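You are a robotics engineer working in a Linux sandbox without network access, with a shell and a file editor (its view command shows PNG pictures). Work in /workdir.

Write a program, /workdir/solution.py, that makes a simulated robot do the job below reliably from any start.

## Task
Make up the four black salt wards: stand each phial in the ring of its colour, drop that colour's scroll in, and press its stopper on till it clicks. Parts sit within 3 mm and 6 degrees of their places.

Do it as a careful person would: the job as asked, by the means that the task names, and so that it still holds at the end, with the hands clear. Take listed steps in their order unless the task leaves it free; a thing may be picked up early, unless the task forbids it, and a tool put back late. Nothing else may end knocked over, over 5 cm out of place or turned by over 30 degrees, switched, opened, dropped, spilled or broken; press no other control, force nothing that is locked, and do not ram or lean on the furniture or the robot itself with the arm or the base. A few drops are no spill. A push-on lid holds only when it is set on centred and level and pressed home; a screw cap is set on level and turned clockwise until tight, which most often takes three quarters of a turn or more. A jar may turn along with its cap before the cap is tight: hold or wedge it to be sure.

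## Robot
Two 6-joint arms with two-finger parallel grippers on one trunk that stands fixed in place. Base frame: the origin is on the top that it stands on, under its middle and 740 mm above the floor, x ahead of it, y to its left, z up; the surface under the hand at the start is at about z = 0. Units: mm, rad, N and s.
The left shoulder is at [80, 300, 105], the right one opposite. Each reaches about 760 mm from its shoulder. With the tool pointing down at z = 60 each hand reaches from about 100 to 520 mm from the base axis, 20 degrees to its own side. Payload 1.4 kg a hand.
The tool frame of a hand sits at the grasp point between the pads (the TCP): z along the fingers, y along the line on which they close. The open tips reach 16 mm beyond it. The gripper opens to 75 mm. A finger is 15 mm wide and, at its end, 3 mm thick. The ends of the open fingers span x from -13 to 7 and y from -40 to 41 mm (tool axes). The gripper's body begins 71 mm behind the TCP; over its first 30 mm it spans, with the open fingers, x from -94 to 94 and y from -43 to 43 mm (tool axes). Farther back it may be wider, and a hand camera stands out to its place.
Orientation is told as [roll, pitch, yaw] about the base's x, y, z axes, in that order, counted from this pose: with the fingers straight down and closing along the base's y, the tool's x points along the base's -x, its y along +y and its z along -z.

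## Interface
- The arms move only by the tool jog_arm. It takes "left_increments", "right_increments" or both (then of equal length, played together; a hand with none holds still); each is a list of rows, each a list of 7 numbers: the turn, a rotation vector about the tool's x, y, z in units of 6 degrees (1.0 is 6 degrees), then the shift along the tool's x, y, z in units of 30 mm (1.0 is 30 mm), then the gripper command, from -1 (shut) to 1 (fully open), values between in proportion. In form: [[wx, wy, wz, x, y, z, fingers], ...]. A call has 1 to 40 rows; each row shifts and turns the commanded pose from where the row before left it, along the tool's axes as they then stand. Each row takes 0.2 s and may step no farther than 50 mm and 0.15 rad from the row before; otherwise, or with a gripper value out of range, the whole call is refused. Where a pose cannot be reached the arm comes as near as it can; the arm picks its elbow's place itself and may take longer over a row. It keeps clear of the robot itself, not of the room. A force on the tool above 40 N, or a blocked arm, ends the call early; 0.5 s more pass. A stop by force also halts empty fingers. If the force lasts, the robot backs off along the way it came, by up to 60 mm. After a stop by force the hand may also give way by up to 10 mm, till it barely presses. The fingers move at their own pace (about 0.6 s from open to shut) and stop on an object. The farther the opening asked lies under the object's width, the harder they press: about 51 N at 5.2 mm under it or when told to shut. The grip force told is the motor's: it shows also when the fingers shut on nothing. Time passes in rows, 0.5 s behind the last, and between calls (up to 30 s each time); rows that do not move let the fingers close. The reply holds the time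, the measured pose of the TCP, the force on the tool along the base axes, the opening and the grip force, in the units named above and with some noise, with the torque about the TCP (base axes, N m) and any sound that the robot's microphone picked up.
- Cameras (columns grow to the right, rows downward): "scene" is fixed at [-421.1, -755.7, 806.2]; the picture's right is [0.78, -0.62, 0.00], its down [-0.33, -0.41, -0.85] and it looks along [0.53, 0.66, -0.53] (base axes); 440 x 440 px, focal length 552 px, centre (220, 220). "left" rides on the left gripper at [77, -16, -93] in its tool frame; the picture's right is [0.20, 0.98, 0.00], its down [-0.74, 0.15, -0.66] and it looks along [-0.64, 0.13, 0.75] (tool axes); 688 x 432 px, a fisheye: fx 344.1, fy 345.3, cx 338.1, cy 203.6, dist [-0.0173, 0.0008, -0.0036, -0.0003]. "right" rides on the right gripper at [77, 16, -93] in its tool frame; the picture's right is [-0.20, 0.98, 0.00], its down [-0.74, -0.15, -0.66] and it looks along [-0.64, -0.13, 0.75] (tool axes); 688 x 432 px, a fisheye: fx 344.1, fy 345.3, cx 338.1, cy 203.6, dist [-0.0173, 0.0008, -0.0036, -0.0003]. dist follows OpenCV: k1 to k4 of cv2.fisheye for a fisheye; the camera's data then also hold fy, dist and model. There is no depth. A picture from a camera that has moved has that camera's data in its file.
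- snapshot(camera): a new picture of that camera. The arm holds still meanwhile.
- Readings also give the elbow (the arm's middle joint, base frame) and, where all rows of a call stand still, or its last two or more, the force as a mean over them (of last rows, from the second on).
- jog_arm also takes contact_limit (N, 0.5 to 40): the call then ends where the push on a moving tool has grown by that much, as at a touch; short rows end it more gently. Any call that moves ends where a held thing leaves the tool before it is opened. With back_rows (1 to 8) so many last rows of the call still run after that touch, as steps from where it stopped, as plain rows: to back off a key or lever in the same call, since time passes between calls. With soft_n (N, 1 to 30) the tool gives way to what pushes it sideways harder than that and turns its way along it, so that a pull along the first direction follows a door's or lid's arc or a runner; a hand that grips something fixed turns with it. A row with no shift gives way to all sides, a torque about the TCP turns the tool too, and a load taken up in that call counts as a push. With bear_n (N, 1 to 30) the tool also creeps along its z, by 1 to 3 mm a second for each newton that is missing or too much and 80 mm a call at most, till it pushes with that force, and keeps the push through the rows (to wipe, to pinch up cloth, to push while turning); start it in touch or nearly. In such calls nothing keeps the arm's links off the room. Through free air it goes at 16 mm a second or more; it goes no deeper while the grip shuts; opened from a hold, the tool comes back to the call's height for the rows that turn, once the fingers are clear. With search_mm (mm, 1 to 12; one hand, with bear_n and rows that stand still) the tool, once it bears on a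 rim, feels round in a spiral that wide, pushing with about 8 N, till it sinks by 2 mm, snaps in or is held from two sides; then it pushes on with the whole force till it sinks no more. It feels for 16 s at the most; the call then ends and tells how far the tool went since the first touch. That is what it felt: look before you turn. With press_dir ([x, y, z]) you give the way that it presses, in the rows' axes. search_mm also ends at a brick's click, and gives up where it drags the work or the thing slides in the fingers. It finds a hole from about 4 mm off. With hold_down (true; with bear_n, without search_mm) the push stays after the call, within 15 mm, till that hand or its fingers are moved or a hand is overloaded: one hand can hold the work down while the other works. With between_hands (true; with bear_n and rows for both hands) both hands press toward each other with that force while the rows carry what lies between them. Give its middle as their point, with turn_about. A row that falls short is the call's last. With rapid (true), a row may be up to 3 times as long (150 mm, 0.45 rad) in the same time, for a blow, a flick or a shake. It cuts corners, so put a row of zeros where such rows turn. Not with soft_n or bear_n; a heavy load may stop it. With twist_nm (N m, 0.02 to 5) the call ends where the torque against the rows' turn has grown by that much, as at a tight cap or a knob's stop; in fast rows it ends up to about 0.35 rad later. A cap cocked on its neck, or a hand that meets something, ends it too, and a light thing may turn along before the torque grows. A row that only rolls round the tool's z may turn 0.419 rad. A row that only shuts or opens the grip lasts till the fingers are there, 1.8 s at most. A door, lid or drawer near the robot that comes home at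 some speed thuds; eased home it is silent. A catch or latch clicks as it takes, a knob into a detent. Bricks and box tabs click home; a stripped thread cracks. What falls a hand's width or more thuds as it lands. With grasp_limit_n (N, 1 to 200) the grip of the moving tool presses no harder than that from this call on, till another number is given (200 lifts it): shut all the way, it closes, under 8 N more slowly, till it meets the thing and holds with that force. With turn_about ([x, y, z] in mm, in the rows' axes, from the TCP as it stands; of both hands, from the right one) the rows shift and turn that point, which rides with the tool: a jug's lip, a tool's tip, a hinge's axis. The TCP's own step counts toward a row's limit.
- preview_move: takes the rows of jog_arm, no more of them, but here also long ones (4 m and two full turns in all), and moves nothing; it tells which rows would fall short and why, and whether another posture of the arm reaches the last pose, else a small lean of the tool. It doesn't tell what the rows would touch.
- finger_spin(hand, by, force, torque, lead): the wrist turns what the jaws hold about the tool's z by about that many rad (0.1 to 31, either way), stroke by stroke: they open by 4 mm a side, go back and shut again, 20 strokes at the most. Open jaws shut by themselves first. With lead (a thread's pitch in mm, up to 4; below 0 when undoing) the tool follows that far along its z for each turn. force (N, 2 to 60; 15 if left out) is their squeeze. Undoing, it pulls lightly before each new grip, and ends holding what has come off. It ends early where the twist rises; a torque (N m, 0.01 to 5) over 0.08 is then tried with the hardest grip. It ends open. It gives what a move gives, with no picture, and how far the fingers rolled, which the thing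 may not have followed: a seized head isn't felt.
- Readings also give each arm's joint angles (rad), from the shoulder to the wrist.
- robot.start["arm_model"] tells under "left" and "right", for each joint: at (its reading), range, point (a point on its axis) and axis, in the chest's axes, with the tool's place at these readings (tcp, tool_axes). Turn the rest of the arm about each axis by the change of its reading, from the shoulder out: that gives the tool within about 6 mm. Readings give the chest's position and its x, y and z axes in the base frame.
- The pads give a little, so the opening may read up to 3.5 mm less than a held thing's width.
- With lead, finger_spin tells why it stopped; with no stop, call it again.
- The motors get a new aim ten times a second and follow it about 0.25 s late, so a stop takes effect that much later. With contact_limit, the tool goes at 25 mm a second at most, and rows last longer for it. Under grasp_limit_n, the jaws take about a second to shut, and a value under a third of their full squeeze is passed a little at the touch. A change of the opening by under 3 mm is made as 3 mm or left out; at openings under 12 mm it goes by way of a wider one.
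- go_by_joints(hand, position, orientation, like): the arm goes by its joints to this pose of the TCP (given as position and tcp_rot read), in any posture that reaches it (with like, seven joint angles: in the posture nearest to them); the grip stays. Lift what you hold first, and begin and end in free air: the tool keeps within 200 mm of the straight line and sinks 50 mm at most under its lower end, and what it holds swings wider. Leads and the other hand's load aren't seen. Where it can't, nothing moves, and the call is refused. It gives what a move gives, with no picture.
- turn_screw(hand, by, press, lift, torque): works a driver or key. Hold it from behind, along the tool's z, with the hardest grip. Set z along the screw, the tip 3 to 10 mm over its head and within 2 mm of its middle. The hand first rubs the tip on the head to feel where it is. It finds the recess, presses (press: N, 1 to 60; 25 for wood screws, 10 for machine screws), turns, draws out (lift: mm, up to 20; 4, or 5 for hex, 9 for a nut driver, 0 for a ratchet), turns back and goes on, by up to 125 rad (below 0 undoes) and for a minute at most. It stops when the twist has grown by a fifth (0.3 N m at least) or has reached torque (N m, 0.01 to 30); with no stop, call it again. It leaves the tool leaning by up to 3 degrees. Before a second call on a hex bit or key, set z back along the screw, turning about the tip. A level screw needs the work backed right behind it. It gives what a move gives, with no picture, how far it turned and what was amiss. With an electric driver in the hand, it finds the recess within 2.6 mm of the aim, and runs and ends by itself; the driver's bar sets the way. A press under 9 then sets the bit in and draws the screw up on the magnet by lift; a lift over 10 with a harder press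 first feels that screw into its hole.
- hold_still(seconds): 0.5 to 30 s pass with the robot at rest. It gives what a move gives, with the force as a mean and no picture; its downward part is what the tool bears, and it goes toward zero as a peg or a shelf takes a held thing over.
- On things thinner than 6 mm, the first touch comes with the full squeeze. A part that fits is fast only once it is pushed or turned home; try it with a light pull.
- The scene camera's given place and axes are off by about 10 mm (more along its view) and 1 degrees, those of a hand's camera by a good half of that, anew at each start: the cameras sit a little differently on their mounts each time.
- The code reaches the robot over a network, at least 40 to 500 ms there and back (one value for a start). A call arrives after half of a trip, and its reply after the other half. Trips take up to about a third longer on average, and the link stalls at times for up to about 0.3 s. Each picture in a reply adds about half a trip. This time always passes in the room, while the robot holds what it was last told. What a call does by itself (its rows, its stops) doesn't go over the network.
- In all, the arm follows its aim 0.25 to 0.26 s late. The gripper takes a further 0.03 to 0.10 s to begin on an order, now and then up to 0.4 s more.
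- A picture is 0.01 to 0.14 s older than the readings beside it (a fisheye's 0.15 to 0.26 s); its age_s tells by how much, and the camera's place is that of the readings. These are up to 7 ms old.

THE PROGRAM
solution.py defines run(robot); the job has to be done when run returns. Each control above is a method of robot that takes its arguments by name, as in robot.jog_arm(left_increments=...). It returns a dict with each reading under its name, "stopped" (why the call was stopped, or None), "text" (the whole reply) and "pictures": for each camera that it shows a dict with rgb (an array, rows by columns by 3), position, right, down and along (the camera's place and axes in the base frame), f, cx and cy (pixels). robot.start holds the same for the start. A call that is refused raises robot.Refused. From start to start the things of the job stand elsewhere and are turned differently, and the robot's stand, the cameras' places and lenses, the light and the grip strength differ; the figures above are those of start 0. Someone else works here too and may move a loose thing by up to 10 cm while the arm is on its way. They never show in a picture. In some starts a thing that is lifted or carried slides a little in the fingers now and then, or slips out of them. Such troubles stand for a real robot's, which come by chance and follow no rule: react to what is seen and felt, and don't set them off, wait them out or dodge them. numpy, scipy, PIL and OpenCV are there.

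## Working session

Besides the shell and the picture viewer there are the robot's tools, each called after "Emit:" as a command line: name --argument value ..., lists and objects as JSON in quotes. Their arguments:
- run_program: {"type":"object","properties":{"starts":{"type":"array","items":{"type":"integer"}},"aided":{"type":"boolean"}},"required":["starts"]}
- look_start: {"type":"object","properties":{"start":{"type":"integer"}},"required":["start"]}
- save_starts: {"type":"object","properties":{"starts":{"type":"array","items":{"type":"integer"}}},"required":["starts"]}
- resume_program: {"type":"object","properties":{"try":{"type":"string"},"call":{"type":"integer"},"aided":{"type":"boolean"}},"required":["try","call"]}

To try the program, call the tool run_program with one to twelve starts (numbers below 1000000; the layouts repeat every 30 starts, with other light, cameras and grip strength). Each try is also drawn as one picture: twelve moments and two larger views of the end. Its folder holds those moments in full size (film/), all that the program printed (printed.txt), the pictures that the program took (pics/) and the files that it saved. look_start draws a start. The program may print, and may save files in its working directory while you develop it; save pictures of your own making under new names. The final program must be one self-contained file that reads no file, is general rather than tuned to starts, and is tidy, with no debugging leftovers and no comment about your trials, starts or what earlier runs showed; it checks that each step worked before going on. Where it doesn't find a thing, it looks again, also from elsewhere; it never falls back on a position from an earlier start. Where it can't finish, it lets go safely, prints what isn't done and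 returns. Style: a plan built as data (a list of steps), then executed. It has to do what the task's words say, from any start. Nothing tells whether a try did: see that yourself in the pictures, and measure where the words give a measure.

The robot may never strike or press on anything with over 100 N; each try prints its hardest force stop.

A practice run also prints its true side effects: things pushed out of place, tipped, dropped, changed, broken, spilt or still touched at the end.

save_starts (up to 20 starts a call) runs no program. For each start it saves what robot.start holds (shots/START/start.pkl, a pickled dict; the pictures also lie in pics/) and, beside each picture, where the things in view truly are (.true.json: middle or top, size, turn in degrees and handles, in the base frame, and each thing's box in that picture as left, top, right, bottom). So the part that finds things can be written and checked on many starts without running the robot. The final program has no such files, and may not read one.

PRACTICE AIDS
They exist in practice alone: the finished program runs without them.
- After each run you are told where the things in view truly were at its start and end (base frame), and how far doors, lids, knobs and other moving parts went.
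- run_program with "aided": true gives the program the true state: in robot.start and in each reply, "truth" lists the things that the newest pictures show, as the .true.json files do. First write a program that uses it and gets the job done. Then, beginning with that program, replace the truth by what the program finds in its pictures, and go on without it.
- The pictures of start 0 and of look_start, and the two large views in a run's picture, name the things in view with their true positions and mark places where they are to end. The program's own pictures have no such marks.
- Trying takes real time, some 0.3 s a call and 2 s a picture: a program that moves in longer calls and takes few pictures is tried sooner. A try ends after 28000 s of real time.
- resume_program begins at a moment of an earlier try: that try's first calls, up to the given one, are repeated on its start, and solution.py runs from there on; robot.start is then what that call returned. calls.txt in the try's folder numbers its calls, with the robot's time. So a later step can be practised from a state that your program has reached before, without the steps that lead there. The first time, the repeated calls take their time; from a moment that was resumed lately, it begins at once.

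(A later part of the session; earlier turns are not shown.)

```bash
cd /workdir && cat src/e_view.py src/f_model.py
```

```text
# ---------------------------------------------------------------- seeing parts in one picture

# How a load may have slid in the fingers, the likeliest first: the ranges of its drop, side shift and swing
# (mm and degrees), how far a fit may depart from those, and the score that ends the search.
SLIDES = [
    (([0], [0], [0]), (1, 0.3, 0.6), 1.05),
    ((range(-8, 42, 2), [0], range(-28, 29, 4)), (2, 0.4, 1.5), 0.95),
    ((range(-6, 31, 3), range(-10, 11, 2), range(-48, 49, 8)), (2, 1.5, 3), 0.6),
]


def fill(canvas, pixels, value):
    cv2.fillPoly(canvas, [np.int32(np.round(pixels * 16))], value, cv2.LINE_8, 4)


def joined(mask, reach):
    """The mask with its narrow gaps closed."""
    disc = cv2.getStructuringElement(cv2.MORPH_ELLIPSE, (2 * round(reach) + 1,) * 2)
    return cv2.morphologyEx(np.uint8(mask), cv2.MORPH_CLOSE, disc) > 0


def sample(image, pixels):
    """The image at these pixels, and zero outside it."""
    column, row = np.moveaxis(np.int32(np.round(pixels)), -1, 0)
    inside = (column >= 0) & (column < image.shape[1]) & (row >= 0) & (row < image.shape[0])
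    return image[row * inside, column * inside] * inside


@dataclass
class Sighting:
    """A part's centre and axis in a camera's frame; the weight turns a misfit into standard deviations."""
    view: "View"
    thing: Thing
    state: np.ndarray
    weight: np.ndarray
    quality: float
    misfit: float = 0.0


class View:
    """A hand camera's picture and the arm's state when it was taken."""

    def __init__(self, picture, arm):
        self.image, self.lens, self.arm = cv2.LUT(picture["rgb"], arm.balance), Lens(picture), arm
        self.q, self.ways, self.width, self.load = arm.q, arm.ways, arm.width, arm.load
        self.slack, self.masks = np.zeros(6), {}
        self.place()

    def place(self):
        self.pose = self.arm.true_tool(self.q, self.ways, self.slack) @ self.arm.mount

    @property
    def eye(self):
        return self.pose[:3, 3]

    def pixels(self, points):
        return self.lens.project((points - self.eye) @ self.pose[:3, :3])

    def rays(self, pixels):
        return self.lens.rays(pixels) @ self.pose[:3, :3].T

    def mask(self, colour):
        if colour not in self.masks:
            smooth = cv2.GaussianBlur(self.image, (0, 0), 0.7)
            self.masks[colour] = (paint(smooth, colour) > 0) & (smooth.max(-1) > 24)
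            if colour in ("yellow", "cream"):
                self.masks[colour] &= cv2.dilate(np.uint8(self.mask("green")), np.ones((7, 7), np.uint8)) == 0
        return self.masks[colour]

    @cached_property
    def brightness(self):
        return cv2.GaussianBlur(self.image, (0, 0), 0.7).max(-1)

    @cached_property
    def exposure(self):
        return np.median(self.brightness)

    def blobs(self, colour, known=()):
        """The middles and areas of the patches of this colour that lie beside the known things."""
        covered = np.zeros(self.image.shape[:2], np.uint8)
        for thing in known:
            if unit(thing.centre - self.eye) @ self.pose[:3, 2] > 0.3:
                fill(covered, self.pixels(thing.silhouette(self.eye)), 1)
        mask = joined(self.mask(colour), 4) & (cv2.dilate(covered, np.ones((5, 5), np.uint8)) == 0)
        _, _, stats, middles = cv2.connectedComponentsWithStats(np.uint8(mask))
        return [(middle, area) for middle, area in zip(middles[1:], stats[1:, 4]) if area > 60]

    def on_paper(self, pixel, area):
        """Whether the surroundings of a patch are white or grey, not wood."""
        around = np.float32([sample(self.image[..., k], pixel + CIRCLE * (area ** 0.5 + 4)) for k in (0, 2)])
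        return np.median((around[0] - around[1]) / (around[0] + 1)) < 0.2

    def uncovered(self, sides, load=None):
        """The pixels that these fingers and the load leave free."""
        canvas = np.zeros(self.image.shape[:2], np.uint8)
        cv2.circle(canvas, np.int32(self.lens.centre), 335, 1, -1)
        for shape in self.arm.shadows(self.lens, self.width, sides, load):
            fill(canvas, shape, 0)
        return cv2.erode(canvas, np.ones((5, 5), np.uint8))

    @cached_property
    def open(self):
        return self.uncovered((1, -1), self.load)

    def clear(self, thing, others, canvas=None):
        """The pixels where nothing covers the thing or could be taken for it."""
        canvas = self.open.copy() if canvas is None else canvas
        for other in others:
            if other.hides(thing, self.eye):
                fill(canvas, self.pixels(other.silhouette(self.eye)), 0)
            elif other.colour == thing.colour and other.in_line(thing, self.eye):
                shapes = [self.pixels(shape) for shape in other.shapes(self.eye, PATCHES[other.kind][0])]
                cv2.fillPoly(canvas, [np.int32(np.round(shape)) for shape in shapes], 0)
        return canvas

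    def render(self, thing, patch, margin=8):
        """The pixels round a patch, and which of them it should colour."""
        shapes = [self.pixels(shape) for shape in thing.shapes(self.eye, patch)]
        corner = np.floor(shapes[0].min(0)) - margin
        width, height = np.int32(np.minimum(shapes[0].max(0) + margin - corner, 400))
        canvas = np.zeros((height, width), np.uint8)
        for shape, value in zip(shapes, (1, 0)):
            fill(canvas, shape - corner, value)
        return corner + np.stack(np.meshgrid(np.arange(width), np.arange(height)), -1), canvas > 0

    def telling(self, thing, pixels):
        """Which of these pixels could show the thing's colour: none in deep shade, in glare on its top or by its cork."""
        canvas, corner = np.uint8(sample(self.brightness, pixels) > max(30, self.exposure / 4)), pixels[0, 0]
        if thing.kind in ("scroll", "stopper") and thing.upright:
            top = np.zeros_like(canvas)
            fill(top, self.pixels(outline(self.eye, thing.centre, thing.axis, BODIES[thing.kind][2:])) - corner, 1)
            canvas[(top & sample(self.mask("glare"), pixels)) > 0] = 0
        elif thing.kind == "stopper":
            corks = [np.int32(np.round(self.pixels(shape) - corner)) for shape in thing.shapes(self.eye, PATCHES["stopper"][0])[1:]]
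            cv2.polylines(canvas, corks, True, 0, 2)
        return canvas > 0

    def overlap(self, thing, clear):
        """How well the thing's colour matches the picture, what share of it is in view, and how far off it seems."""
        if unit(thing.centre - self.eye) @ self.pose[:3, 2] < 0.5:
            return 0.0, 0.0, np.zeros(3)
        pixels, drawn = self.render(thing, PATCHES[thing.kind][0])
        open_to_view = sample(clear, pixels) > 0
        seen = np.uint8(sample(self.mask(shade(*thing.key)), pixels))
        if (thing.kind in ("scroll", "stopper") or not thing.upright) and (seen & drawn).any():
            hull = np.zeros_like(seen)
            fill(hull, cv2.convexHull(cv2.findNonZero(seen & drawn))[:, 0], 1)
            seen |= hull & (thing.kind == "scroll" or sample(self.mask("glare"), pixels))
        seen = joined(seen, 700 / np.linalg.norm(thing.centre - self.eye))
        open_to_view &= seen | self.telling(thing, pixels)
        shown, seen = drawn & open_to_view, seen & open_to_view
        share = shown.sum() / max(drawn.sum(), 1)
        if not shown.any() or not seen.any():
            return 0.0, share, np.zeros(3)
        rays = self.rays(np.array([pixels[seen].mean(0), pixels[shown].mean(0)]))
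        spots = rays / np.minimum(rays[:, 2:], -0.1) * (thing.centre[2] - self.eye[2])
        match = (shown & seen).sum() / (shown | seen).sum()
        if thing.kind == "phial" and not thing.upright:
            match *= min(0.55 + 0.6 * self.salted(thing, clear), 1)
        return match, share, spots[0] - spots[1]

    def within(self, thing, patch, clear):
        """The colours of the clear pixels of a patch."""
        pixels, drawn = self.render(thing, patch)
        column, row = np.int32(pixels[drawn & (sample(clear, pixels) > 0)]).T
        return self.image[row, column]

    def salted(self, phial, clear):
        """What share of a phial's lower end shows darker than its neck."""
        salt, neck = (self.within(phial, patch, clear).max(1) for patch in (SALT, NECK))
        return ((salt < 0.87 * np.median(np.r_[neck, 0.8 * self.exposure])).sum() + 24) / (len(salt) + 30)

    def tint(self, scroll, clear):
        """How much of a scroll's colour shows through the glass of its phial."""
        colours = self.within(scroll, Patch([(5, -12), (5, 17)]), clear)
        return (np.median(hues(colours), 0) - GLASS) @ TINTS[scroll.colour] if len(colours) else 0

    def contour(self, thing, patch, clear):
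        """Points on a patch's visible outline, their pixels and the normals there."""
        around, drawn = self.render(thing, patch)
        found = []
        for shape, sign in zip(thing.shapes(self.eye, patch), (1, -1)):
            line = np.vstack([shape, shape[:1]])
            lengths = np.linalg.norm(np.diff(self.pixels(line), axis=0), axis=1)
            pieces = subdivide(line, lengths / 2.5)
            ends = self.pixels(pieces)
            points, pixels = pieces[:, 0], ends[:, 0]
            normal = sign * normals(ends, pixels.mean(0))
            keep = sample(drawn, pixels - normal - around[0, 0]) & ~sample(drawn, pixels + 2 * normal - around[0, 0])
            keep &= (sample(clear, pixels + 2 * normal) & sample(clear, pixels - 2 * normal)) > 0
            if sign < 0:
                sideways = across(thing.axis)
                keep &= unit((points - thing.centre) @ sideways.T) @ unit(sideways @ (self.eye - thing.centre)) > 0.3
            found.append(np.column_stack([points, pixels, normal])[keep])
        return np.split(np.vstack(found), [3, 5], 1)

    def measure(self, thing, clear, spans=(6, 3, 2), doubt=(3, 3, 3, 0.05, 0.05), any_edge=False):
        """Fit the thing's outline to the picture's edges; None if they aren't there."""
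        fit, moved = thing, np.zeros(5)
        sideways = across(thing.axis)
        for span in spans:
            rows, gaps, wanted = [], [], 0
            for number, patch in enumerate(PATCHES[thing.kind]):
                points, pixels, normal = self.contour(fit, patch, clear)
                if len(points) < 8:
                    continue
                colour = "white" if patch.white else shade(*thing.key)
                ends, found = edges(self.image, pixels, normal, None if any_edge else colour, span)
                slope = np.column_stack([((self.pixels(points + step) - pixels) * normal).sum(1) for step in np.eye(3) / 10]) * 10
                tilt = ((points - fit.centre) @ fit.axis)[:, None] * (slope @ sideways.T)
                tilt -= (points - fit.centre) @ sideways.T * (slope @ fit.axis)[:, None]
                rows.append(np.column_stack([slope, tilt, np.tile(np.eye(2)[number], (len(points), 1))])[found])
                gaps.append(((ends - pixels) * normal).sum(1)[found])
                wanted += len(points)
            if sum(map(len, gaps)) < max(14, 0.35 * wanted):
                return None
            rows, gaps = np.vstack(rows), np.concatenate(gaps)
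            prior, step = np.r_[doubt, 0.25, 0.25] ** -2.0, np.zeros(7)
            for scale in np.geomspace(span, span / 4, 5):
                weights = 1 / (1 + ((gaps - rows @ step) / scale) ** 2) ** 2 / 0.5 ** 2
                information, pull = rows.T * weights @ rows, rows.T @ (weights * gaps)
                step = np.linalg.solve(information + np.diag(prior), pull - prior * np.r_[moved, 0, 0])
            moved += step[:5]
            last, fit = fit, Thing(thing.kind, thing.colour, fit.centre + step[:3], unit(fit.axis + step[3:5] @ sideways))
        quality = (abs(gaps - rows @ step) < 0.7).sum() / max(wanted, 30)
        if quality < 0.45:
            return None
        covariance = np.linalg.inv(information + np.diag(np.array([40, 40, 40, 0.6, 0.6, 0.25, 0.25]) ** -2))
        step = covariance @ pull
        whiten = np.linalg.inv(np.linalg.cholesky(covariance[:5, :5] + np.diag([0.1, 0.1, 0.1, 0.005, 0.005]) ** 2))
        axes = self.pose[:3, :3]
        state = np.r_[(last.centre + step[:3] - self.eye) @ axes, (last.axis + step[3:5] @ sideways) @ axes]
        return Sighting(self, thing, state, np.hstack([whiten[:, :3] @ axes, whiten[:, 3:] @ sideways @ axes]), quality)

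    def find_load(self):
        """The load's pose in the tool frame as this picture shows it, or None if it isn't in the hand."""
        load, mount, pinch = self.load, self.arm.mount, np.array([0, 1.0, 0])
        tool, clear = self.pose @ np.linalg.inv(mount), self.uncovered([np.sign(mount[1, 3])])
        down = unit(-tool[2, :3] * [1, 0, 1])
        side = np.cross(down, pinch)

        def slid(drop, aside, angle):
            return load.carried(frame(turn(angle * DEG * pinch), PAD) @ frame(position=drop * down + aside * side - PAD))

        def match(guess):
            return self.overlap(guess.carried(tool), clear)[0]

        def oddness(slide):
            return abs(slide[1]) / 150 + abs(slide[2]) / 250

        def fitted(slide, doubt):
            guess = slid(*slide)
            sighting = self.measure(guess.carried(tool), clear, (3, 2, 2), (2, 2, 2, 0.05, 0.05), any_edge=True)
            if not sighting:
                return 0, guess
            swing = np.cross(pinch, [guess.centre - PAD, guess.axis]).ravel() * DEG
            ways = np.column_stack([np.r_[down, 0, 0, 0], np.r_[side, 0, 0, 0], swing, *np.kron(np.diag([0.4, 0.01]), pinch)])
            ways[:, :3] *= doubt
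            slopes = sighting.weight @ np.kron(np.eye(2), mount[:3, :3].T) @ ways
            gap = sighting.weight @ (sighting.state - guess.carried(np.linalg.inv(mount)).state)
            step = np.linalg.solve(slopes.T @ slopes + np.eye(5), slopes.T @ gap)
            misfit, state = np.linalg.norm(np.r_[slopes @ step - gap, step]), guess.state + ways @ step
            fit = Thing(*load.key, state[:3], unit(state[3:]))
            log("   load", slide, round(sighting.quality, 2), round(match(fit), 2), (step[:3] * doubt).round(1), misfit.round(1)) if not any(slide) else 0  # DBG
            colour = match(fit)
            return (sighting.quality + colour / 2 - misfit / 30 - oddness(slide)) * (colour > 0.42), fit

        best = (0.5, None)
        for slides, doubt, enough in SLIDES:
            slides = sorted(itertools.product(*slides), key=lambda slide: oddness(slide) - match(slid(*slide)))
            score, fit = max((fitted(slide, doubt) for slide in slides[:12]), key=lambda guess: guess[0])
            if len(slides) > 1: log("   slid?", slides[0], round(match(slid(*slides[0])), 2), round(score, 2), (fit.state - load.state).round(2))  # DBG
            best = (score, fit) if score > best[0] + 0.12 else best
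            if best[0] > enough:
                return best[1]
        return slid(*slides[0]) if match(slid(*slides[0])) > 0.55 else None
# ---------------------------------------------------------------- where an arm truly is

class ArmModel:
    """An arm's readings, and the errors that lie between them and the true pose of its tool."""

    # Rows: joint offsets, sag per N m, play, and shift and turn of the base and of the tool (mm and degrees).
    UNITS = np.where((np.arange(5)[:, None] > 2) & (np.arange(6) < 3), 1, DEG)
    USUAL = UNITS * [[0, 0.3, 0, 0.3, 0, 0], [0, 0, 0, 0.6, 0.3, 0], [-0.15, 0, 0, 0, 0, 0],
                     [1, 0, 1, 0, -0.9, 0], [0, 0.3, 0, 0, 0, 0]]
    DOUBT = UNITS * [[1, 1, 1.5, 4, 2.5, 2.5], [0.01, 0.15, 0.2, 0.5, 0.5, 0.1], [0.07, 0.04, 0.04, 0.08, 0.08, 0.08],
                     [1.5, 1.5, 2, 0.3, 0.6, 0.1], [0.6, 0.6, 0.6, 0.4, 0.4, 0.4]]
    SLACK = np.array([0.08, 0.05, 0.05, 0.08, 0.1, 0.1]) * DEG

    def __init__(self, hand, start):
        self.hand = hand
        self.chain = Chain(start["arm_model"][hand], np.array(start["chest position"]))
        self.errors = self.USUAL
        self.ready = self.chain.inverse(frame(attitude(0, 0), self.chain.base + [338, 0, 120])[None])[0]
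        self.ready_torques, self.ready_tcp = self.chain.gravity(self.ready), self.chain.forward(self.ready)[0][:3, 3]
        self.q, self.ways, self.load = self.chain.home, np.zeros(6), None
        self.note(start)
        self.balance = white_balance(start["pictures"][hand]["rgb"])
        self.told_mount = self.mount = np.linalg.inv(self.reading) @ self.camera_reading(start["pictures"][hand])

    @staticmethod
    def camera_reading(picture):
        axes = np.column_stack([picture["right"], picture["down"], picture["along"]])
        return frame(turn(rotvec(axes)), picture["position"])

    def note(self, reply):
        """Take in the readings of a reply."""
        axes = Rotation.from_euler("xyz", reply[f"{self.hand}_tcp_rot"]).as_matrix() * [-1, 1, -1]
        self.reading = frame(axes, reply[f"{self.hand}_position"])
        self.width = reply[f"{self.hand}_gripper_width"]
        self.force = np.linalg.norm(reply[f"{self.hand}_contact_force"])
        self.reply = reply  # DBG
        q = self.chain.inverse(self.reading[None])[0]
        q = q if np.isfinite(q).all() else np.array(reply[f"{self.hand}_joint angles"])[self.chain.used]
        self.q, self.ways = q, np.clip(self.ways + (q - self.q) / (0.15 * DEG), -1, 1)

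    def footing(self, errors):
        """The true pose of the arm's base, given that the tool's position reads about right in the ready pose."""
        offset, sag, _, base, _ = errors
        tilt, tcp = turn(base[3:]), self.chain.forward(self.ready + offset + sag * self.ready_torques)[0][:3, 3]
        return frame(tilt, base[:3] + self.ready_tcp - tilt @ tcp)

    def true_tool(self, q, ways, slack=0, errors=None, torques=None):
        offset, sag, play, _, tool = errors = self.errors if errors is None else errors
        torques = self.chain.gravity(q) if torques is None else torques
        poses = self.chain.forward(q + offset + sag * torques + play * ways + slack)[0]
        return self.footing(errors) @ poses @ frame(turn(tool[3:]), tool[:3])

    def joints_for(self, poses, ways=0, slack=0):
        """The joint readings at which the tool truly has these poses; NaN beyond the reach."""
        offset, sag, play, _, tool = self.errors
        flange = np.linalg.inv(frame(turn(tool[3:]), tool[:3]))
        q = self.chain.inverse(np.linalg.inv(self.footing(self.errors)) @ poses @ flange)
        q = q - offset - play * ways - slack
        return q - sag * self.chain.gravity(q - sag * self.chain.gravity(q))

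    def shadows(self, lens, width, sides, load):
        """The outlines of the fingers, their rail and their load in this hand's pictures."""
        bodies = [(FINGER_BULK + [0, width / 2, 0]) * [1, side, 1] for side in sides]
        bodies += [np.array(list(itertools.product((-94, 0), (-45, 45), (-63, -75))))]
        bodies += [load.silhouette(self.mount[:3, 3])] if load else []
        camera = np.linalg.inv(self.mount)
        return [cv2.convexHull(np.float32(lens.project(apply(camera, body))))[:, 0] for body in bodies]

    def find_fingers(self, views):
        """Correct the camera's mount, so that the open fingers fall where these pictures show them."""
        image, lens = np.mean([np.float32(view.image) for view in views], 0), views[0].lens
        image *= 170 / np.median(image.max(-1))
        pieces = subdivide(FINGER_OUTLINE, [24, 6, 2, 14, 14]) + [0, views[0].width / 2, 0]
        pieces = np.stack([pieces, pieces * [1, -1, 1]])

        def mount(change):
            return frame(turn(change[3:]) @ self.told_mount[:3, :3], self.told_mount[:3, 3] + change[:3])

        def seen(change, points=pieces[:, :, 0].reshape(-1, 3)):
            return lens.project(apply(np.linalg.inv(mount(change)), points))

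        normal = np.vstack([normals(ends, ends[:, 0].mean(0)) for ends in seen(np.zeros(6), pieces)])
        shifts = np.array(list(itertools.product(np.arange(-20, 21, 2.0), repeat=3)))
        trials = seen(np.zeros(6), pieces[:, :, 0].reshape(-1, 3) - shifts[:, None])
        level = np.log(cv2.GaussianBlur(image.max(-1), (0, 0), 2) + 6)
        contrast = np.clip(sample(level, trials + 4 * normal) - sample(level, trials - 4 * normal), -0.5, 0.7)
        change = np.r_[shifts[contrast.mean(1).argmax()], 0, 0, 0]
        doubt = np.array([6, 6, 6, 0.4 * DEG, 0.4 * DEG, 0.4 * DEG])
        for span in (7, 3, 2):
            ends, found = edges(image, seen(change), normal, "dark", span)
            change = least_squares(lambda c: np.r_[((seen(c) - ends) * normal).sum(1)[found] / 0.5, c / doubt],
                                   change, loss="soft_l1", x_scale=doubt).x
        if (abs(((seen(change) - ends) * normal).sum(1))[found] < 0.6).sum() > 0.4 * len(found):
            self.mount = mount(change)


def adjust(arms, sightings, rounds=2, tolerance=4.0):
    """Fit the arms' errors, each picture's slack and the parts' poses to all sightings at once."""
    if not sightings:
        return
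    views = list(dict.fromkeys(s.view for s in sightings))
    things = list(dict.fromkeys(s.thing for s in sightings))
    in_view = np.array([views.index(s.view) for s in sightings])
    of_thing = np.array([things.index(s.thing) for s in sightings])
    of_arm = np.array([arms.index(view.arm) for view in views])
    states, weights = np.array([s.state for s in sightings]), np.array([s.weight for s in sightings])
    q, ways = np.array([view.q for view in views]), np.array([view.ways for view in views])
    torques = np.array([view.arm.chain.gravity(view.q) for view in views])

    def cameras(errors, slack):
        poses = np.empty((len(views), 4, 4))
        for number, arm in enumerate(arms):
            own = of_arm == number
            poses[own] = arm.true_tool(q[own], ways[own], slack[own], errors[number].reshape(5, 6), torques[own]) @ arm.mount
        return poses

    def misfits(errors, slack, parts):
        poses, part = cameras(errors, slack)[in_view], parts[of_thing]
        local = np.stack([part[:, :3] - poses[:, :3, 3], unit(part[:, 3:])], 1) @ poses[:, :3, :3]
        return np.einsum("nij,nj->ni", weights, local.reshape(-1, 6) - states)

    blocks = [np.array([arm.errors.ravel() for arm in arms]), np.array([view.slack for view in views]),
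              np.array([thing.state for thing in things])]
    starts = np.cumsum([0] + [block.size for block in blocks])
    expected = np.r_[np.tile(ArmModel.USUAL.ravel(), len(arms)), np.zeros(blocks[1].size),
                     np.ravel([thing.expected for thing in things])]
    prior = np.r_[np.tile(ArmModel.DOUBT.ravel(), len(arms)), np.tile(ArmModel.SLACK, len(views)),
                  np.ravel([thing.spread for thing in things])] ** -2
    columns = np.hstack([start + owner[:, None] * block.shape[1] + np.arange(block.shape[1])
                         for start, owner, block in zip(starts, (of_arm[in_view], in_view, of_thing), blocks)])
    for _ in range(rounds):
        misfit = misfits(*blocks)
        slopes = np.stack([misfits(*blocks[:k], block + 1e-5 * nudge, *blocks[k + 1:]) - misfit
                           for k, block in enumerate(blocks) for nudge in np.eye(block.shape[1])], -1) * 1e5
        trust = 1 / np.sqrt(1 + (misfit ** 2).sum(1, keepdims=True) / tolerance ** 2)
        jacobian = sparse.csr_matrix(((slopes * trust[..., None]).ravel(), np.repeat(columns, 5, 0).ravel(),
                                      np.arange(misfit.size + 1) * columns.shape[1]), (misfit.size, starts[3]))
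        pull = jacobian.T @ (misfit * trust).ravel() + prior * (np.concatenate(blocks, None) - expected)
        step = np.linalg.solve((jacobian.T @ jacobian).toarray() + np.diag(prior), pull)
        blocks = [block - step[start:start + block.size].reshape(block.shape) for start, block in zip(starts, blocks)]
    for arm, errors in zip(arms, blocks[0]):
        arm.errors = errors.reshape(5, 6)
    for view, slack, pose in zip(views, blocks[1], cameras(*blocks[:2])):
        view.slack, view.pose = slack, pose
    for thing, state in zip(things, blocks[2]):
        thing.state = state
    for sighting, misfit in zip(sightings, misfits(*blocks)):
        sighting.misfit = np.linalg.norm(misfit)
```

```bash
cd /workdir && cat src/g_world.py src/h_space.py
```

```text
# ---------------------------------------------------------------- what lies on the table

def postures(kind, tilt):
    """The axes of a part that lies with this tilt."""
    turns = np.arange(0, np.pi if kind == "scroll" else 2 * np.pi, 20 * DEG)
    return np.cos(tilt * DEG) * UP + np.sin(tilt * DEG) * bearing(turns if tilt < 180 else turns[:1])


def on_ray(view, pixel, kind, colour, floor, axis=UP):
    """A part resting on this floor whose colour shows at this pixel; None if that is off the table."""
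    ray, patch = view.rays(pixel), PATCHES[kind][0].height * axis
    reach = (floor + rest_height(kind, axis) + patch[2] - view.eye[2]) / min(ray[2], -1e-3)
    return Thing.resting(kind, colour, view.eye + reach * ray - patch, floor, axis) if 0 < reach < 520 else None


def likeness(verdicts):
    """The mean match of some pictures, each counting as much as it has in view."""
    return sum(match * share for match, share, _ in verdicts) / (sum(share for _, share, _ in verdicts) + 0.1)


def support(thing, witnesses):
    """How well a thing's colour matches some pictures, and the thing moved to where they show it."""
    for _ in range(3):
        verdicts = [view.overlap(thing, clear) for view, clear in witnesses]
        shifts = [shift for match, share, shift in verdicts if share > 0.5 and match > 0.05]
        shift = np.median(shifts, 0) if shifts else np.zeros(3)
        if np.linalg.norm(shift) < 0.7:
            break
        thing = thing.carried(frame(position=shift))
    return likeness(verdicts), thing


def polish(match, thing, witnesses):
    """Shift and turn a thing in small steps as long as its match grows."""
    for _ in range(8):
        turns = [UP] * int(abs(thing.axis[2]) < 0.9) + [np.cross(UP, thing.axis) / 2] * int(thing.leaning)
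        trials = [Thing(*thing.key, thing.centre + 2 * way, thing.axis) for way in bearing(np.arange(4) * 90 * DEG)]
        trials += [Thing.resting(*thing.key, thing.centre, thing.floor, turn(angle * DEG * about) @ thing.axis)
                   for about in turns for angle in (10, -10)]
        matches = [likeness([view.overlap(trial, clear) for view, clear in witnesses]) for trial in trials]
        if max(matches) < match + 0.003:
            break
        match, thing = max(matches), trials[np.argmax(matches)]
    return match, thing, witnesses


def sharpness(thing, witnesses):
    """How much of a thing's outline these pictures show as edges."""
    shares = np.array([view.overlap(thing, clear)[1] for view, clear in witnesses])
    sightings = [view.measure(thing, clear, (4, 2.5, 2), (2, 2, 2, 0.08, 0.08)) for view, clear in witnesses]
    return shares @ [sighting.quality if sighting else 0 for sighting in sightings] / (shares.sum() + 0.1)


def distinct(guesses, count):
    """The best guesses, each (score, thing, ...), that differ in their place or their axis."""
    kept = []
    for guess in sorted(guesses, key=lambda guess: -guess[0]):
        if all(np.linalg.norm((guess[1].state - other[1].state) / [8, 8, 8, 1, 1, 1]) > 1 for other in kept):
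            kept.append(guess)
    return kept[:count]


class World:
    """The parts' poses, kept up to date from every picture."""

    def __init__(self, arms):
        self.arms = arms
        self.things, self.boxes, self.leaflet = {}, {}, None
        self.views, self.sightings, self.last_seen = [], [], {}

    @property
    def left_limit(self):
        """How far to the left the room is known to be free."""
        board = self.boxes.get("phial board")
        return max(self.arms[0].chain.base[1] + 110, board.pose[1, 3] + board.size[1] / 2 + 100 if board else 0)

    @property
    def riders(self):
        """The rings, and the parts that stand in the holder."""
        return [thing for thing in self.things.values() if thing.kind == "ring" or self.floor_at(thing.centre) == HOLDER[2]]

    def home(self, kind, colour):
        """A part as it sits in its place; None as long as what takes it is not in its own."""
        taker = self.things.get((FITS[kind].taker, colour))
        if taker is None or not (taker.kind == "ring" or self.at_home(*taker.key)):
            return None
        centre = taker.centre + taker.axis * (FITS[kind].height - taker.centre[2])
        return Thing(kind, colour, centre, taker.axis, [0.8, 0.8, 0.8, 0.015, 0.015, 0.01])

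    def at_home(self, kind, colour):
        home, thing = self.home(kind, colour), self.things.get((kind, colour))
        return bool(home and thing and np.linalg.norm(home.centre - thing.centre) < 5)

    def loose(self, colour):
        """The keys of a colour's parts that are neither in their places nor in a hand."""
        held = {arm.load.key for arm in self.arms if arm.load}
        return {(kind, colour) for kind in FITS if not self.at_home(kind, colour)} - held

    def views_of(self, things):
        """The pictures that confirm any of these things."""
        return [sighting.view for sighting in self.sightings if sighting.thing in things]

    def others(self, thing):
        return [other for other in self.things.values() if other.key != thing.key] + list(self.boxes.values())

    def forget(self, key):
        if key in self.things:
            self.last_seen[key] = self.things.pop(key)

    def floor_at(self, place, margin=0):
        """The height of what lies under a place, with the boxes grown by the margin."""
        return max([0] + [box.size[2] for box in self.boxes.values() if box.footprint(place) < margin])

    def floors_for(self, kind, place):
        """The heights at which a part may stand about there; phials may stand in sockets."""
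        tops = {self.floor_at(place, margin) for margin in (-20, 20)}
        return tops | {seat for name, seat in SEATS.items()
                       if kind == "phial" and (name not in self.boxes or self.boxes[name].footprint(place) < 20)}

    def fit_holder(self, views):
        """Enter the holder, from the rings on its top; tells whether they are all known.

        A single ring that is missing is taken to be on that free place in the row which looks most like it.
        """
        rings = np.array([thing.centre for thing in self.things.values() if thing.kind == "ring"])
        if len(rings) < len(COLOURS) - 1:
            return False
        row = np.linalg.svd(rings - rings.mean(0))[2][0]
        for colour in (colour for colour in COLOURS if ("ring", colour) not in self.things):
            places = [ring + side * RING_PITCH * row for ring in rings for side in (1, -1)]
            gaps = np.linalg.norm(np.array(places)[:, None] - rings, axis=2) / RING_PITCH
            guesses = [Thing("ring", colour, place) for place, gap in zip(places, gaps) if 0.5 < gap.min() and gap.max() < 3.5]
            matches = [support(guess, self.witnesses(guess, views))[0] for guess in guesses]
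            if max(matches, default=0) < 0.15:
                return False
            self.things["ring", colour] = guesses[np.argmax(matches)]
            rings = np.vstack([rings, self.things["ring", colour].centre])
        self.boxes["holder"] = Box(frame(turn(np.arctan2(row[1], row[0]) * UP), rings.mean(0) * [1, 1, 0.5]), HOLDER)
        return True

    def carry_along(self, riders):
        """Enter parts that have moved as one body, once two of them have been found again."""
        pairs = [(old.centre, self.things[old.key].centre) for old in riders if old.key in self.things]
        if len(pairs) > 1:
            (first, first_now), (last, last_now) = pairs[0], pairs[-1]
            if abs(np.linalg.norm(last - first) - np.linalg.norm(last_now - first_now)) < 4:
                rotation = turn(angle_about(UP, last - first, last_now - first_now) * UP)
                motion = frame(rotation, (first_now - rotation @ first) * [1, 1, 0])
                for old in riders:
                    self.things.setdefault(old.key, Thing(*old.key, apply(motion, old.centre)))

    def rough_sightings(self, view):
        """Upright parts that one picture shows by their shape alone, before the arms are calibrated."""
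        clear = view.open
        for colour in COLOURS:
            for pixel, area in view.blobs(colour):
                guesses = []
                for kind in BODIES:
                    floor = np.mean(FLOORS[kind])
                    thing = on_ray(view, pixel, kind, colour, floor)
                    if thing is None or view.overlap(thing, clear)[1] < 0.9 or (kind != "ring" and view.on_paper(pixel, area)):
                        continue
                    scale = np.sqrt(view.render(thing, PATCHES[kind][0])[1].sum() / area)
                    if 0.85 < scale < 1.25:
                        thing.state = np.r_[view.eye + (thing.centre - view.eye) * scale, UP]
                        thing.state[:3] += view.overlap(thing, clear)[2]
                        guesses.append((view.overlap(thing, clear)[0], thing))
                score, thing = max(guesses, key=lambda guess: guess[0], default=(0, None))
                sighting = view.measure(thing, clear, (4, 3, 2), (8, 8, 8, 0.06, 0.06)) if score > 0.7 else None
                if sighting:
                    yield sighting

    def calibrate(self):
        """A first fit of the arms' errors, from parts that several pictures agree on."""
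        for view in self.views:
            view.place()
        rough, agreed = [s for view in self.views for s in self.rough_sightings(view)], []
        for kind, colour in itertools.product(BODIES, COLOURS):
            same = [s for s in rough if (s.thing.kind, s.thing.colour) == (kind, colour)]
            groups = [[t for t in same if np.linalg.norm(t.thing.centre - s.thing.centre) < 45] for s in same]
            group = max(groups, key=len, default=[])
            if len(group) > 1:
                thing = Thing.resting(kind, colour, np.median([s.thing.centre for s in group], 0), np.mean(FLOORS[kind]))
                thing.spread[2] += np.ptp(FLOORS[kind])
                agreed += [replace(s, thing=thing) for s in group]
        for tolerance in (60, 20, 8, 4):
            adjust(self.arms, agreed, 2, tolerance)
        for view in self.views:
            view.place()

    def take_stock(self):
        """Find everything in the pictures so far; a first pass over the upright parts serves to calibrate the arms."""
        self.calibrate()
        for least, tilted in ((0.55, False), (0.45, True)):
            self.things, self.sightings = {}, []
            self.boxes = find_boards(self.views)
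            self.leaflet = find_leaflet(self.views, self.boxes.values())
            self.search(self.views, set(itertools.product(BODIES, COLOURS)), least, tilted)
            for _ in range(2):
                self.fit_holder(self.views)
                self.refit()
        self.fit_holder(self.views)

    def seeds(self, kind, colour, views):
        """Each patch of the part's colour that nothing else accounts for: an upright guess, the view and the pixel."""
        known = [thing for thing in self.things.values() if thing.colour == colour]
        floors = set(FLOORS[kind])
        if kind != "ring" and (kind, colour) in self.last_seen:
            floors |= {BOARD_TOP, HOLDER[2]}
        for view in views:
            for (pixel, area), floor in itertools.product(view.blobs(shade(kind, colour), known), floors):
                thing = on_ray(view, pixel, kind, colour, floor)
                if thing is None or (kind != "ring" and floor not in self.floors_for(kind, thing.centre)):
                    continue
                printed = self.leaflet and self.leaflet.distance(np.linspace(view.eye, thing.centre, 40)).min() < -12
                broadside = Thing(kind, colour, thing.centre, across(unit(thing.centre - view.eye))[0])
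                areas = [view.render(guess, PATCHES[kind][0])[1].sum() for guess in (thing, broadside)]
                if not printed and 0.1 * areas[0] < area < 1.7 * max(areas):
                    yield thing, view, pixel

    def witnesses(self, thing, views):
        """The nearest pictures of a thing's place, each with the pixels that count for it."""
        facing = [view for view in views if sample(view.open, view.pixels(thing.centre))]
        facing.sort(key=lambda view: np.linalg.norm(view.eye - thing.centre))
        return [(view, view.clear(thing, self.others(thing))) for view in facing[:6]]

    def find(self, kind, colour, views, tilted):
        """The pose of a part that fits these pictures best, and how well it fits."""
        guesses, tried = [], []
        for seed, origin, pixel in self.seeds(kind, colour, views):
            if all(np.linalg.norm(seed.centre - place) > 6 for place in tried):
                tried.append(seed.centre)
                witnesses = self.witnesses(seed, views)
                guesses.append((*support(seed, witnesses), witnesses, origin, pixel))
        upright = distinct(guesses, 4)
        finalists = [polish(*guess[:3]) for guess in upright]
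        for tilt in TILTS[kind] if tilted else ():
            guesses = []
            for (_, seed, witnesses, origin, pixel), axis in itertools.product(upright, postures(kind, tilt)):
                thing = Thing.resting(kind, colour, seed.centre, seed.floor, axis)
                if kind == "phial":
                    thing = on_ray(origin, pixel, kind, colour, self.floor_at(seed.centre), axis) or thing
                guesses.append((*support(thing, witnesses), witnesses))
            finalists += [polish(*guess) for guess in distinct(guesses, 3)]
        usual = self.last_seen[kind, colour].axis if (kind, colour) in self.last_seen else UP
        verdicts = [((match + sharpness(thing, witnesses)) / 2 - 0.04 * (thing.axis @ usual < 0.8), thing)
                    for match, thing, witnesses in finalists if match > 0.25]
        return max(verdicts, key=lambda verdict: verdict[0], default=(0, None))

    def search(self, views, wanted, least, any_pose=True):
        """Enter those of the wanted parts that these pictures show, the plainest first."""
        for tilted, enough in ((False, 0.78), (any_pose, least)):
            for colour in COLOURS:
                while missing := [kind for kind in BODIES if (kind, colour) in wanted - self.things.keys()]:
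                    guesses = [self.find(kind, colour, views, tilted) for kind in missing]
                    score, thing = max(guesses, key=lambda guess: guess[0])
                    if score < enough:
                        break
                    self.things[thing.key] = thing
                    self.sightings += filter(None, (self.sight(view, thing) for view in views if self.sightings))
                    thing.score = score  # DBG
                    log("   found", thing, round(score, 2), thing.state.round(2))  # DBG
        adjust(self.arms, self.sightings)

    def reconsider(self, thing):
        """Find a part anew if the latest picture leaves any doubt about it, with earlier ones if it hasn't moved."""
        view, views = self.views[-1], self.views_of([thing])
        if view not in views:
            views = [view]
        elif thing.upright and view.overlap(thing, view.clear(thing, self.others(thing)))[0] > 0.65:
            return
        else:
            self.sightings = [sighting for sighting in self.sightings if sighting.thing is not thing]
        self.forget(thing.key)
        self.search(views, self.loose(thing.colour), 0.55)

    def sight(self, view, thing):
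        """The thing as this picture shows it, if it is about where it should be."""
        if np.linalg.norm(thing.centre - view.eye) > 450 or unit(thing.centre - view.eye) @ view.pose[:3, 2] < 0.5:
            return None
        clear = view.clear(thing, self.others(thing))
        if view.overlap(thing, clear)[1] < 0.15:
            mouth_near = thing.kind == "phial" and np.linalg.norm(thing.centre + 50 * thing.axis - view.eye) < 220
            for any_edge in (False, True) if mouth_near else ():
                sighting = view.measure(thing, clear, (4, 2, 2), (2, 2, 0.3, 0.01, 0.01), any_edge)
                if sighting and sighting.quality > 0.5:
                    return sighting
            return None
        match, moved = support(thing, [(view, clear)])
        for guess in (thing, moved) if match > 0.2 else ():
            sighting = view.measure(guess, clear, (4, 2.5, 2))
            if sighting:
                return replace(sighting, thing=thing)
        return None

    def refit(self):
        """Measure every part anew in every picture so far."""
        sightings = [self.sight(view, thing) for view in self.views for thing in self.things.values()]
        self.sightings = [sighting for sighting in sightings if sighting]
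        adjust(self.arms, self.sightings, 3)
        for view in self.views:
            view.place()

    def observe(self, view):
        """Take in a new picture."""
        self.views.append(view)
        self.sightings += filter(None, (self.sight(view, thing) for thing in self.things.values()))
        adjust(self.arms, self.sightings)
        log("   view", len(self.views) - 1, " ".join(f"{s.thing.colour[0]}{s.thing.kind[:2]}:{s.misfit:.0f}" for s in self.sightings if s.view is view), (view.slack / DEG).round(2))  # DBG
        self.sightings = [sighting for sighting in self.sightings if sighting.view is not view or sighting.misfit < 8]

    def votes(self, thing, views):
        """How many more of these pictures show the thing where it should be than show that place without it."""
        total = 0
        for view in views:
            clear = view.clear(thing, self.others(thing))
            match, share, _ = view.overlap(thing, clear)
            if view in self.views_of([thing]):
                total += 1
            elif share > 0.25:
                tint = view.tint(thing, clear) if thing.kind == "scroll" and thing.floor > HOLDER[2] else 0
                total += 1 if match > 0.3 or tint > 0.11 else -int(tint < 0.04)
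                log("   votes", thing, round(match, 2), round(share, 2), round(tint, 2))  # DBG
        return total
# ---------------------------------------------------------------- free space

@dataclass
class Box:
    pose: np.ndarray
    size: np.ndarray
    colour = None

    def distance(self, points):
        beyond = abs((points - self.pose[:3, 3]) @ self.pose[:3, :3]) - self.size / 2
        return np.linalg.norm(np.maximum(beyond, 0), axis=-1) + np.minimum(beyond.max(-1), 0)

    def footprint(self, points):
        """The level distance from the box, below zero over it."""
        return Box(self.pose, self.size + 1e4 * UP).distance(points)

    def hides(self, thing, eye):
        beside = self.footprint(thing.centre) > 0 and thing.floor < self.size[2] - 5
        return beside and self.distance(np.linspace(eye, thing.centre * [1, 1, 0], 60)).min() < 5

    def silhouette(self, _):
        corners = np.array([[1, 1, 1], [1, -1, 1], [-1, -1, 1], [-1, 1, 1], [1, 1, 1]]) * self.size / 2
        return subdivide(apply(self.pose, corners), [30] * 4)[:, 0]


@dataclass
class Rod:
    centre: np.ndarray
    axis: np.ndarray
    radius: float
    length: float

    @classmethod
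    def round(cls, thing):
        radii, heights = np.transpose(BODIES[thing.kind])
        return cls(thing.centre + thing.axis * (heights.min() + heights.max()) / 2, thing.axis, radii.max(), np.ptp(heights))

    def distance(self, points):
        offset = points - self.centre
        along = offset @ self.axis
        out = np.sqrt(np.maximum((offset ** 2).sum(-1) - along ** 2, 0)) - self.radius
        over = abs(along) - self.length / 2
        return np.hypot(np.maximum(out, 0), np.maximum(over, 0)) + np.minimum(np.maximum(out, over), 0)

    def balls(self):
        reach = max(self.length / 2 - 0.6 * self.radius, 0)
        heights = np.linspace(-reach, reach, int(2 * reach / self.radius) + 2)
        return np.array([[*(self.centre + height * self.axis), self.radius] for height in heights])


TRUNK, PEDESTAL = Rod(400 * UP, UP, 55, 800), Rod(58 * UP, UP, 66, 136)
LINK = 50


def hand_balls(width):
    """Balls (x, y, z, radius) that fill the gripper and its camera, in the tool frame."""
    balls = []
    for z, radius in ((14.6, 1.5), (10.5, 2), (5.5, 2.4), (-0.5, 2.9), (-8, 3.6), (-17, 5), (-29, 7.5), (-44, 11)):
        near, far = 6.3 - radius, -5.4 - 0.9 * (15.6 - z) + 1.3 * radius
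        for x in np.linspace(near, far, int((near - far) / max(2 * radius, 6)) + 2):
            balls += [[x, side * (width / 2 + radius), z, radius] for side in (1, -1)]
    reach = max(30, width / 2 + 12)
    balls += [[x, y, -57, 17] for x in (-80, -56, -32, -8) for y in (-reach, 0, reach)]
    balls += [[-44, 0, -95, 36], [-44, 0, -135, 40], [10, 0, -130, 14], [38, 0, -122, 14], [80, 12, -98, 21], [80, -12, -98, 21]]
    return np.array(balls)


def arm_balls(arm, q, width, load=None, as_read=False):
    """The middles and radii of balls that fill an arm and its load, truly or as read, for an array of joint angles."""
    balls = hand_balls(width) if load is None else np.vstack([hand_balls(width), Rod.round(load).balls()])
    tool, joints, _ = arm.chain.forward(q)
    links = [joints[:, k] + share * (joints[:, k + 1] - joints[:, k]) for k in (1, 2) for share in (0.25, 0.5, 0.75, 1)]
    links = np.stack(links + [joints[:, 4], joints[:, 5]], 1)
    hand = apply(tool if as_read else arm.true_tool(q, 0), balls[:, :3])
    return np.hstack([hand, links]), np.r_[balls[:, 3], np.full(links.shape[1], LINK)]


def mosaic(views, height):
    """A grid on a level plane, and the two hues of its points."""
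    grid = np.stack(np.meshgrid(np.arange(60, 720, 3.0), np.arange(-750, 690, 3.0), [height], indexing="ij"), -1)[:, :, 0]
    layers = []
    for view in views:
        pixels = np.float32(view.pixels(grid))
        unseen = (sample(view.open, pixels) == 0) | (np.linalg.norm(grid - view.eye, axis=-1) > 560)
        layers.append(np.where(unseen[..., None], np.nan, hues(cv2.remap(view.image, pixels, None, cv2.INTER_LINEAR))))
    layers = np.sort(layers, 0)
    middle = np.maximum(np.isfinite(layers).sum(0, keepdims=True) - 1, 0) // 2
    return grid, *np.moveaxis(np.take_along_axis(layers, middle, 0)[0], -1, 0)


def best_fit(layer, grid, template, yaws):
    """Where a template, a function of the offset from its middle, fits a map best, and how well."""
    steps = np.arange(-75, 76) * (grid[1, 0, 0] - grid[0, 0, 0])
    offsets = np.stack(np.meshgrid(steps, steps, [0], indexing="ij"), -1)[:, :, 0]
    fits = []
    for yaw in yaws:
        kernel = np.float32(template(offsets @ turn(yaw * UP)))
        match = cv2.filter2D(np.float32(layer), -1, kernel / kernel[kernel > 0].sum(), borderType=cv2.BORDER_CONSTANT)
        fits.append((match.max(), frame(turn(yaw * UP), grid.reshape(-1, 3)[match.argmax()])))
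    return max(fits, key=lambda fit: fit[0])


def border(distance):
    return np.clip(-distance / 2, -1, 1) * (abs(distance) < 10)


def find_boards(views):
    """The pale boards on the brown table, as far as the pictures show them."""
    grid, redness, yellowness = mosaic(views, BOARD_TOP)
    pale = np.clip((np.nanmedian(redness[yellowness > 0.25]) - redness - 0.06) / 0.06, -1, 1)
    pale = np.nan_to_num(pale) * ((pale < 0) | (yellowness - redness > 0.06))
    found = {}
    for name, size in BOARDS.items():
        score, pose = best_fit(pale, grid, lambda p: border(Box(np.eye(4), size).footprint(p)), np.arange(0, 180, 1.5) * DEG)
        log("   board", name, round(score, 2))  # DBG
        if score > 0.6:
            found[name] = Box(shifted(pose, -UP * size[2] / 2), size)
            pale *= found[name].distance(grid) > 6
    return found


def find_leaflet(views, boxes):
    """The leaflet's sloping front, by the line where the table gives way to paper."""
    grid, _, yellowness = mosaic(views, 0)
    paper = np.nan_to_num(np.clip((np.nanmedian(yellowness[yellowness > 0.22]) - 0.15 - yellowness) / 0.06, -1, 1))
    for box in boxes:
        paper *= box.distance(grid) > 15

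    def front(p):
        return (border(-p[..., 0]) + 0.15 * (abs(p[..., 0] - 45) < 45)) * (abs(p[..., 1]) < LEAFLET[1] / 2)

    score, pose = best_fit(paper, grid, front, np.arange(-30, 30) * DEG)
    log("   leaflet", round(score, 2))  # DBG
    middle = frame(turn([0, LEAFLET_LEAN, 0])) @ frame(position=LEAFLET * [0.5, 0, 0.5])
    return Box(pose @ middle, LEAFLET) if score > 0.3 else None
```

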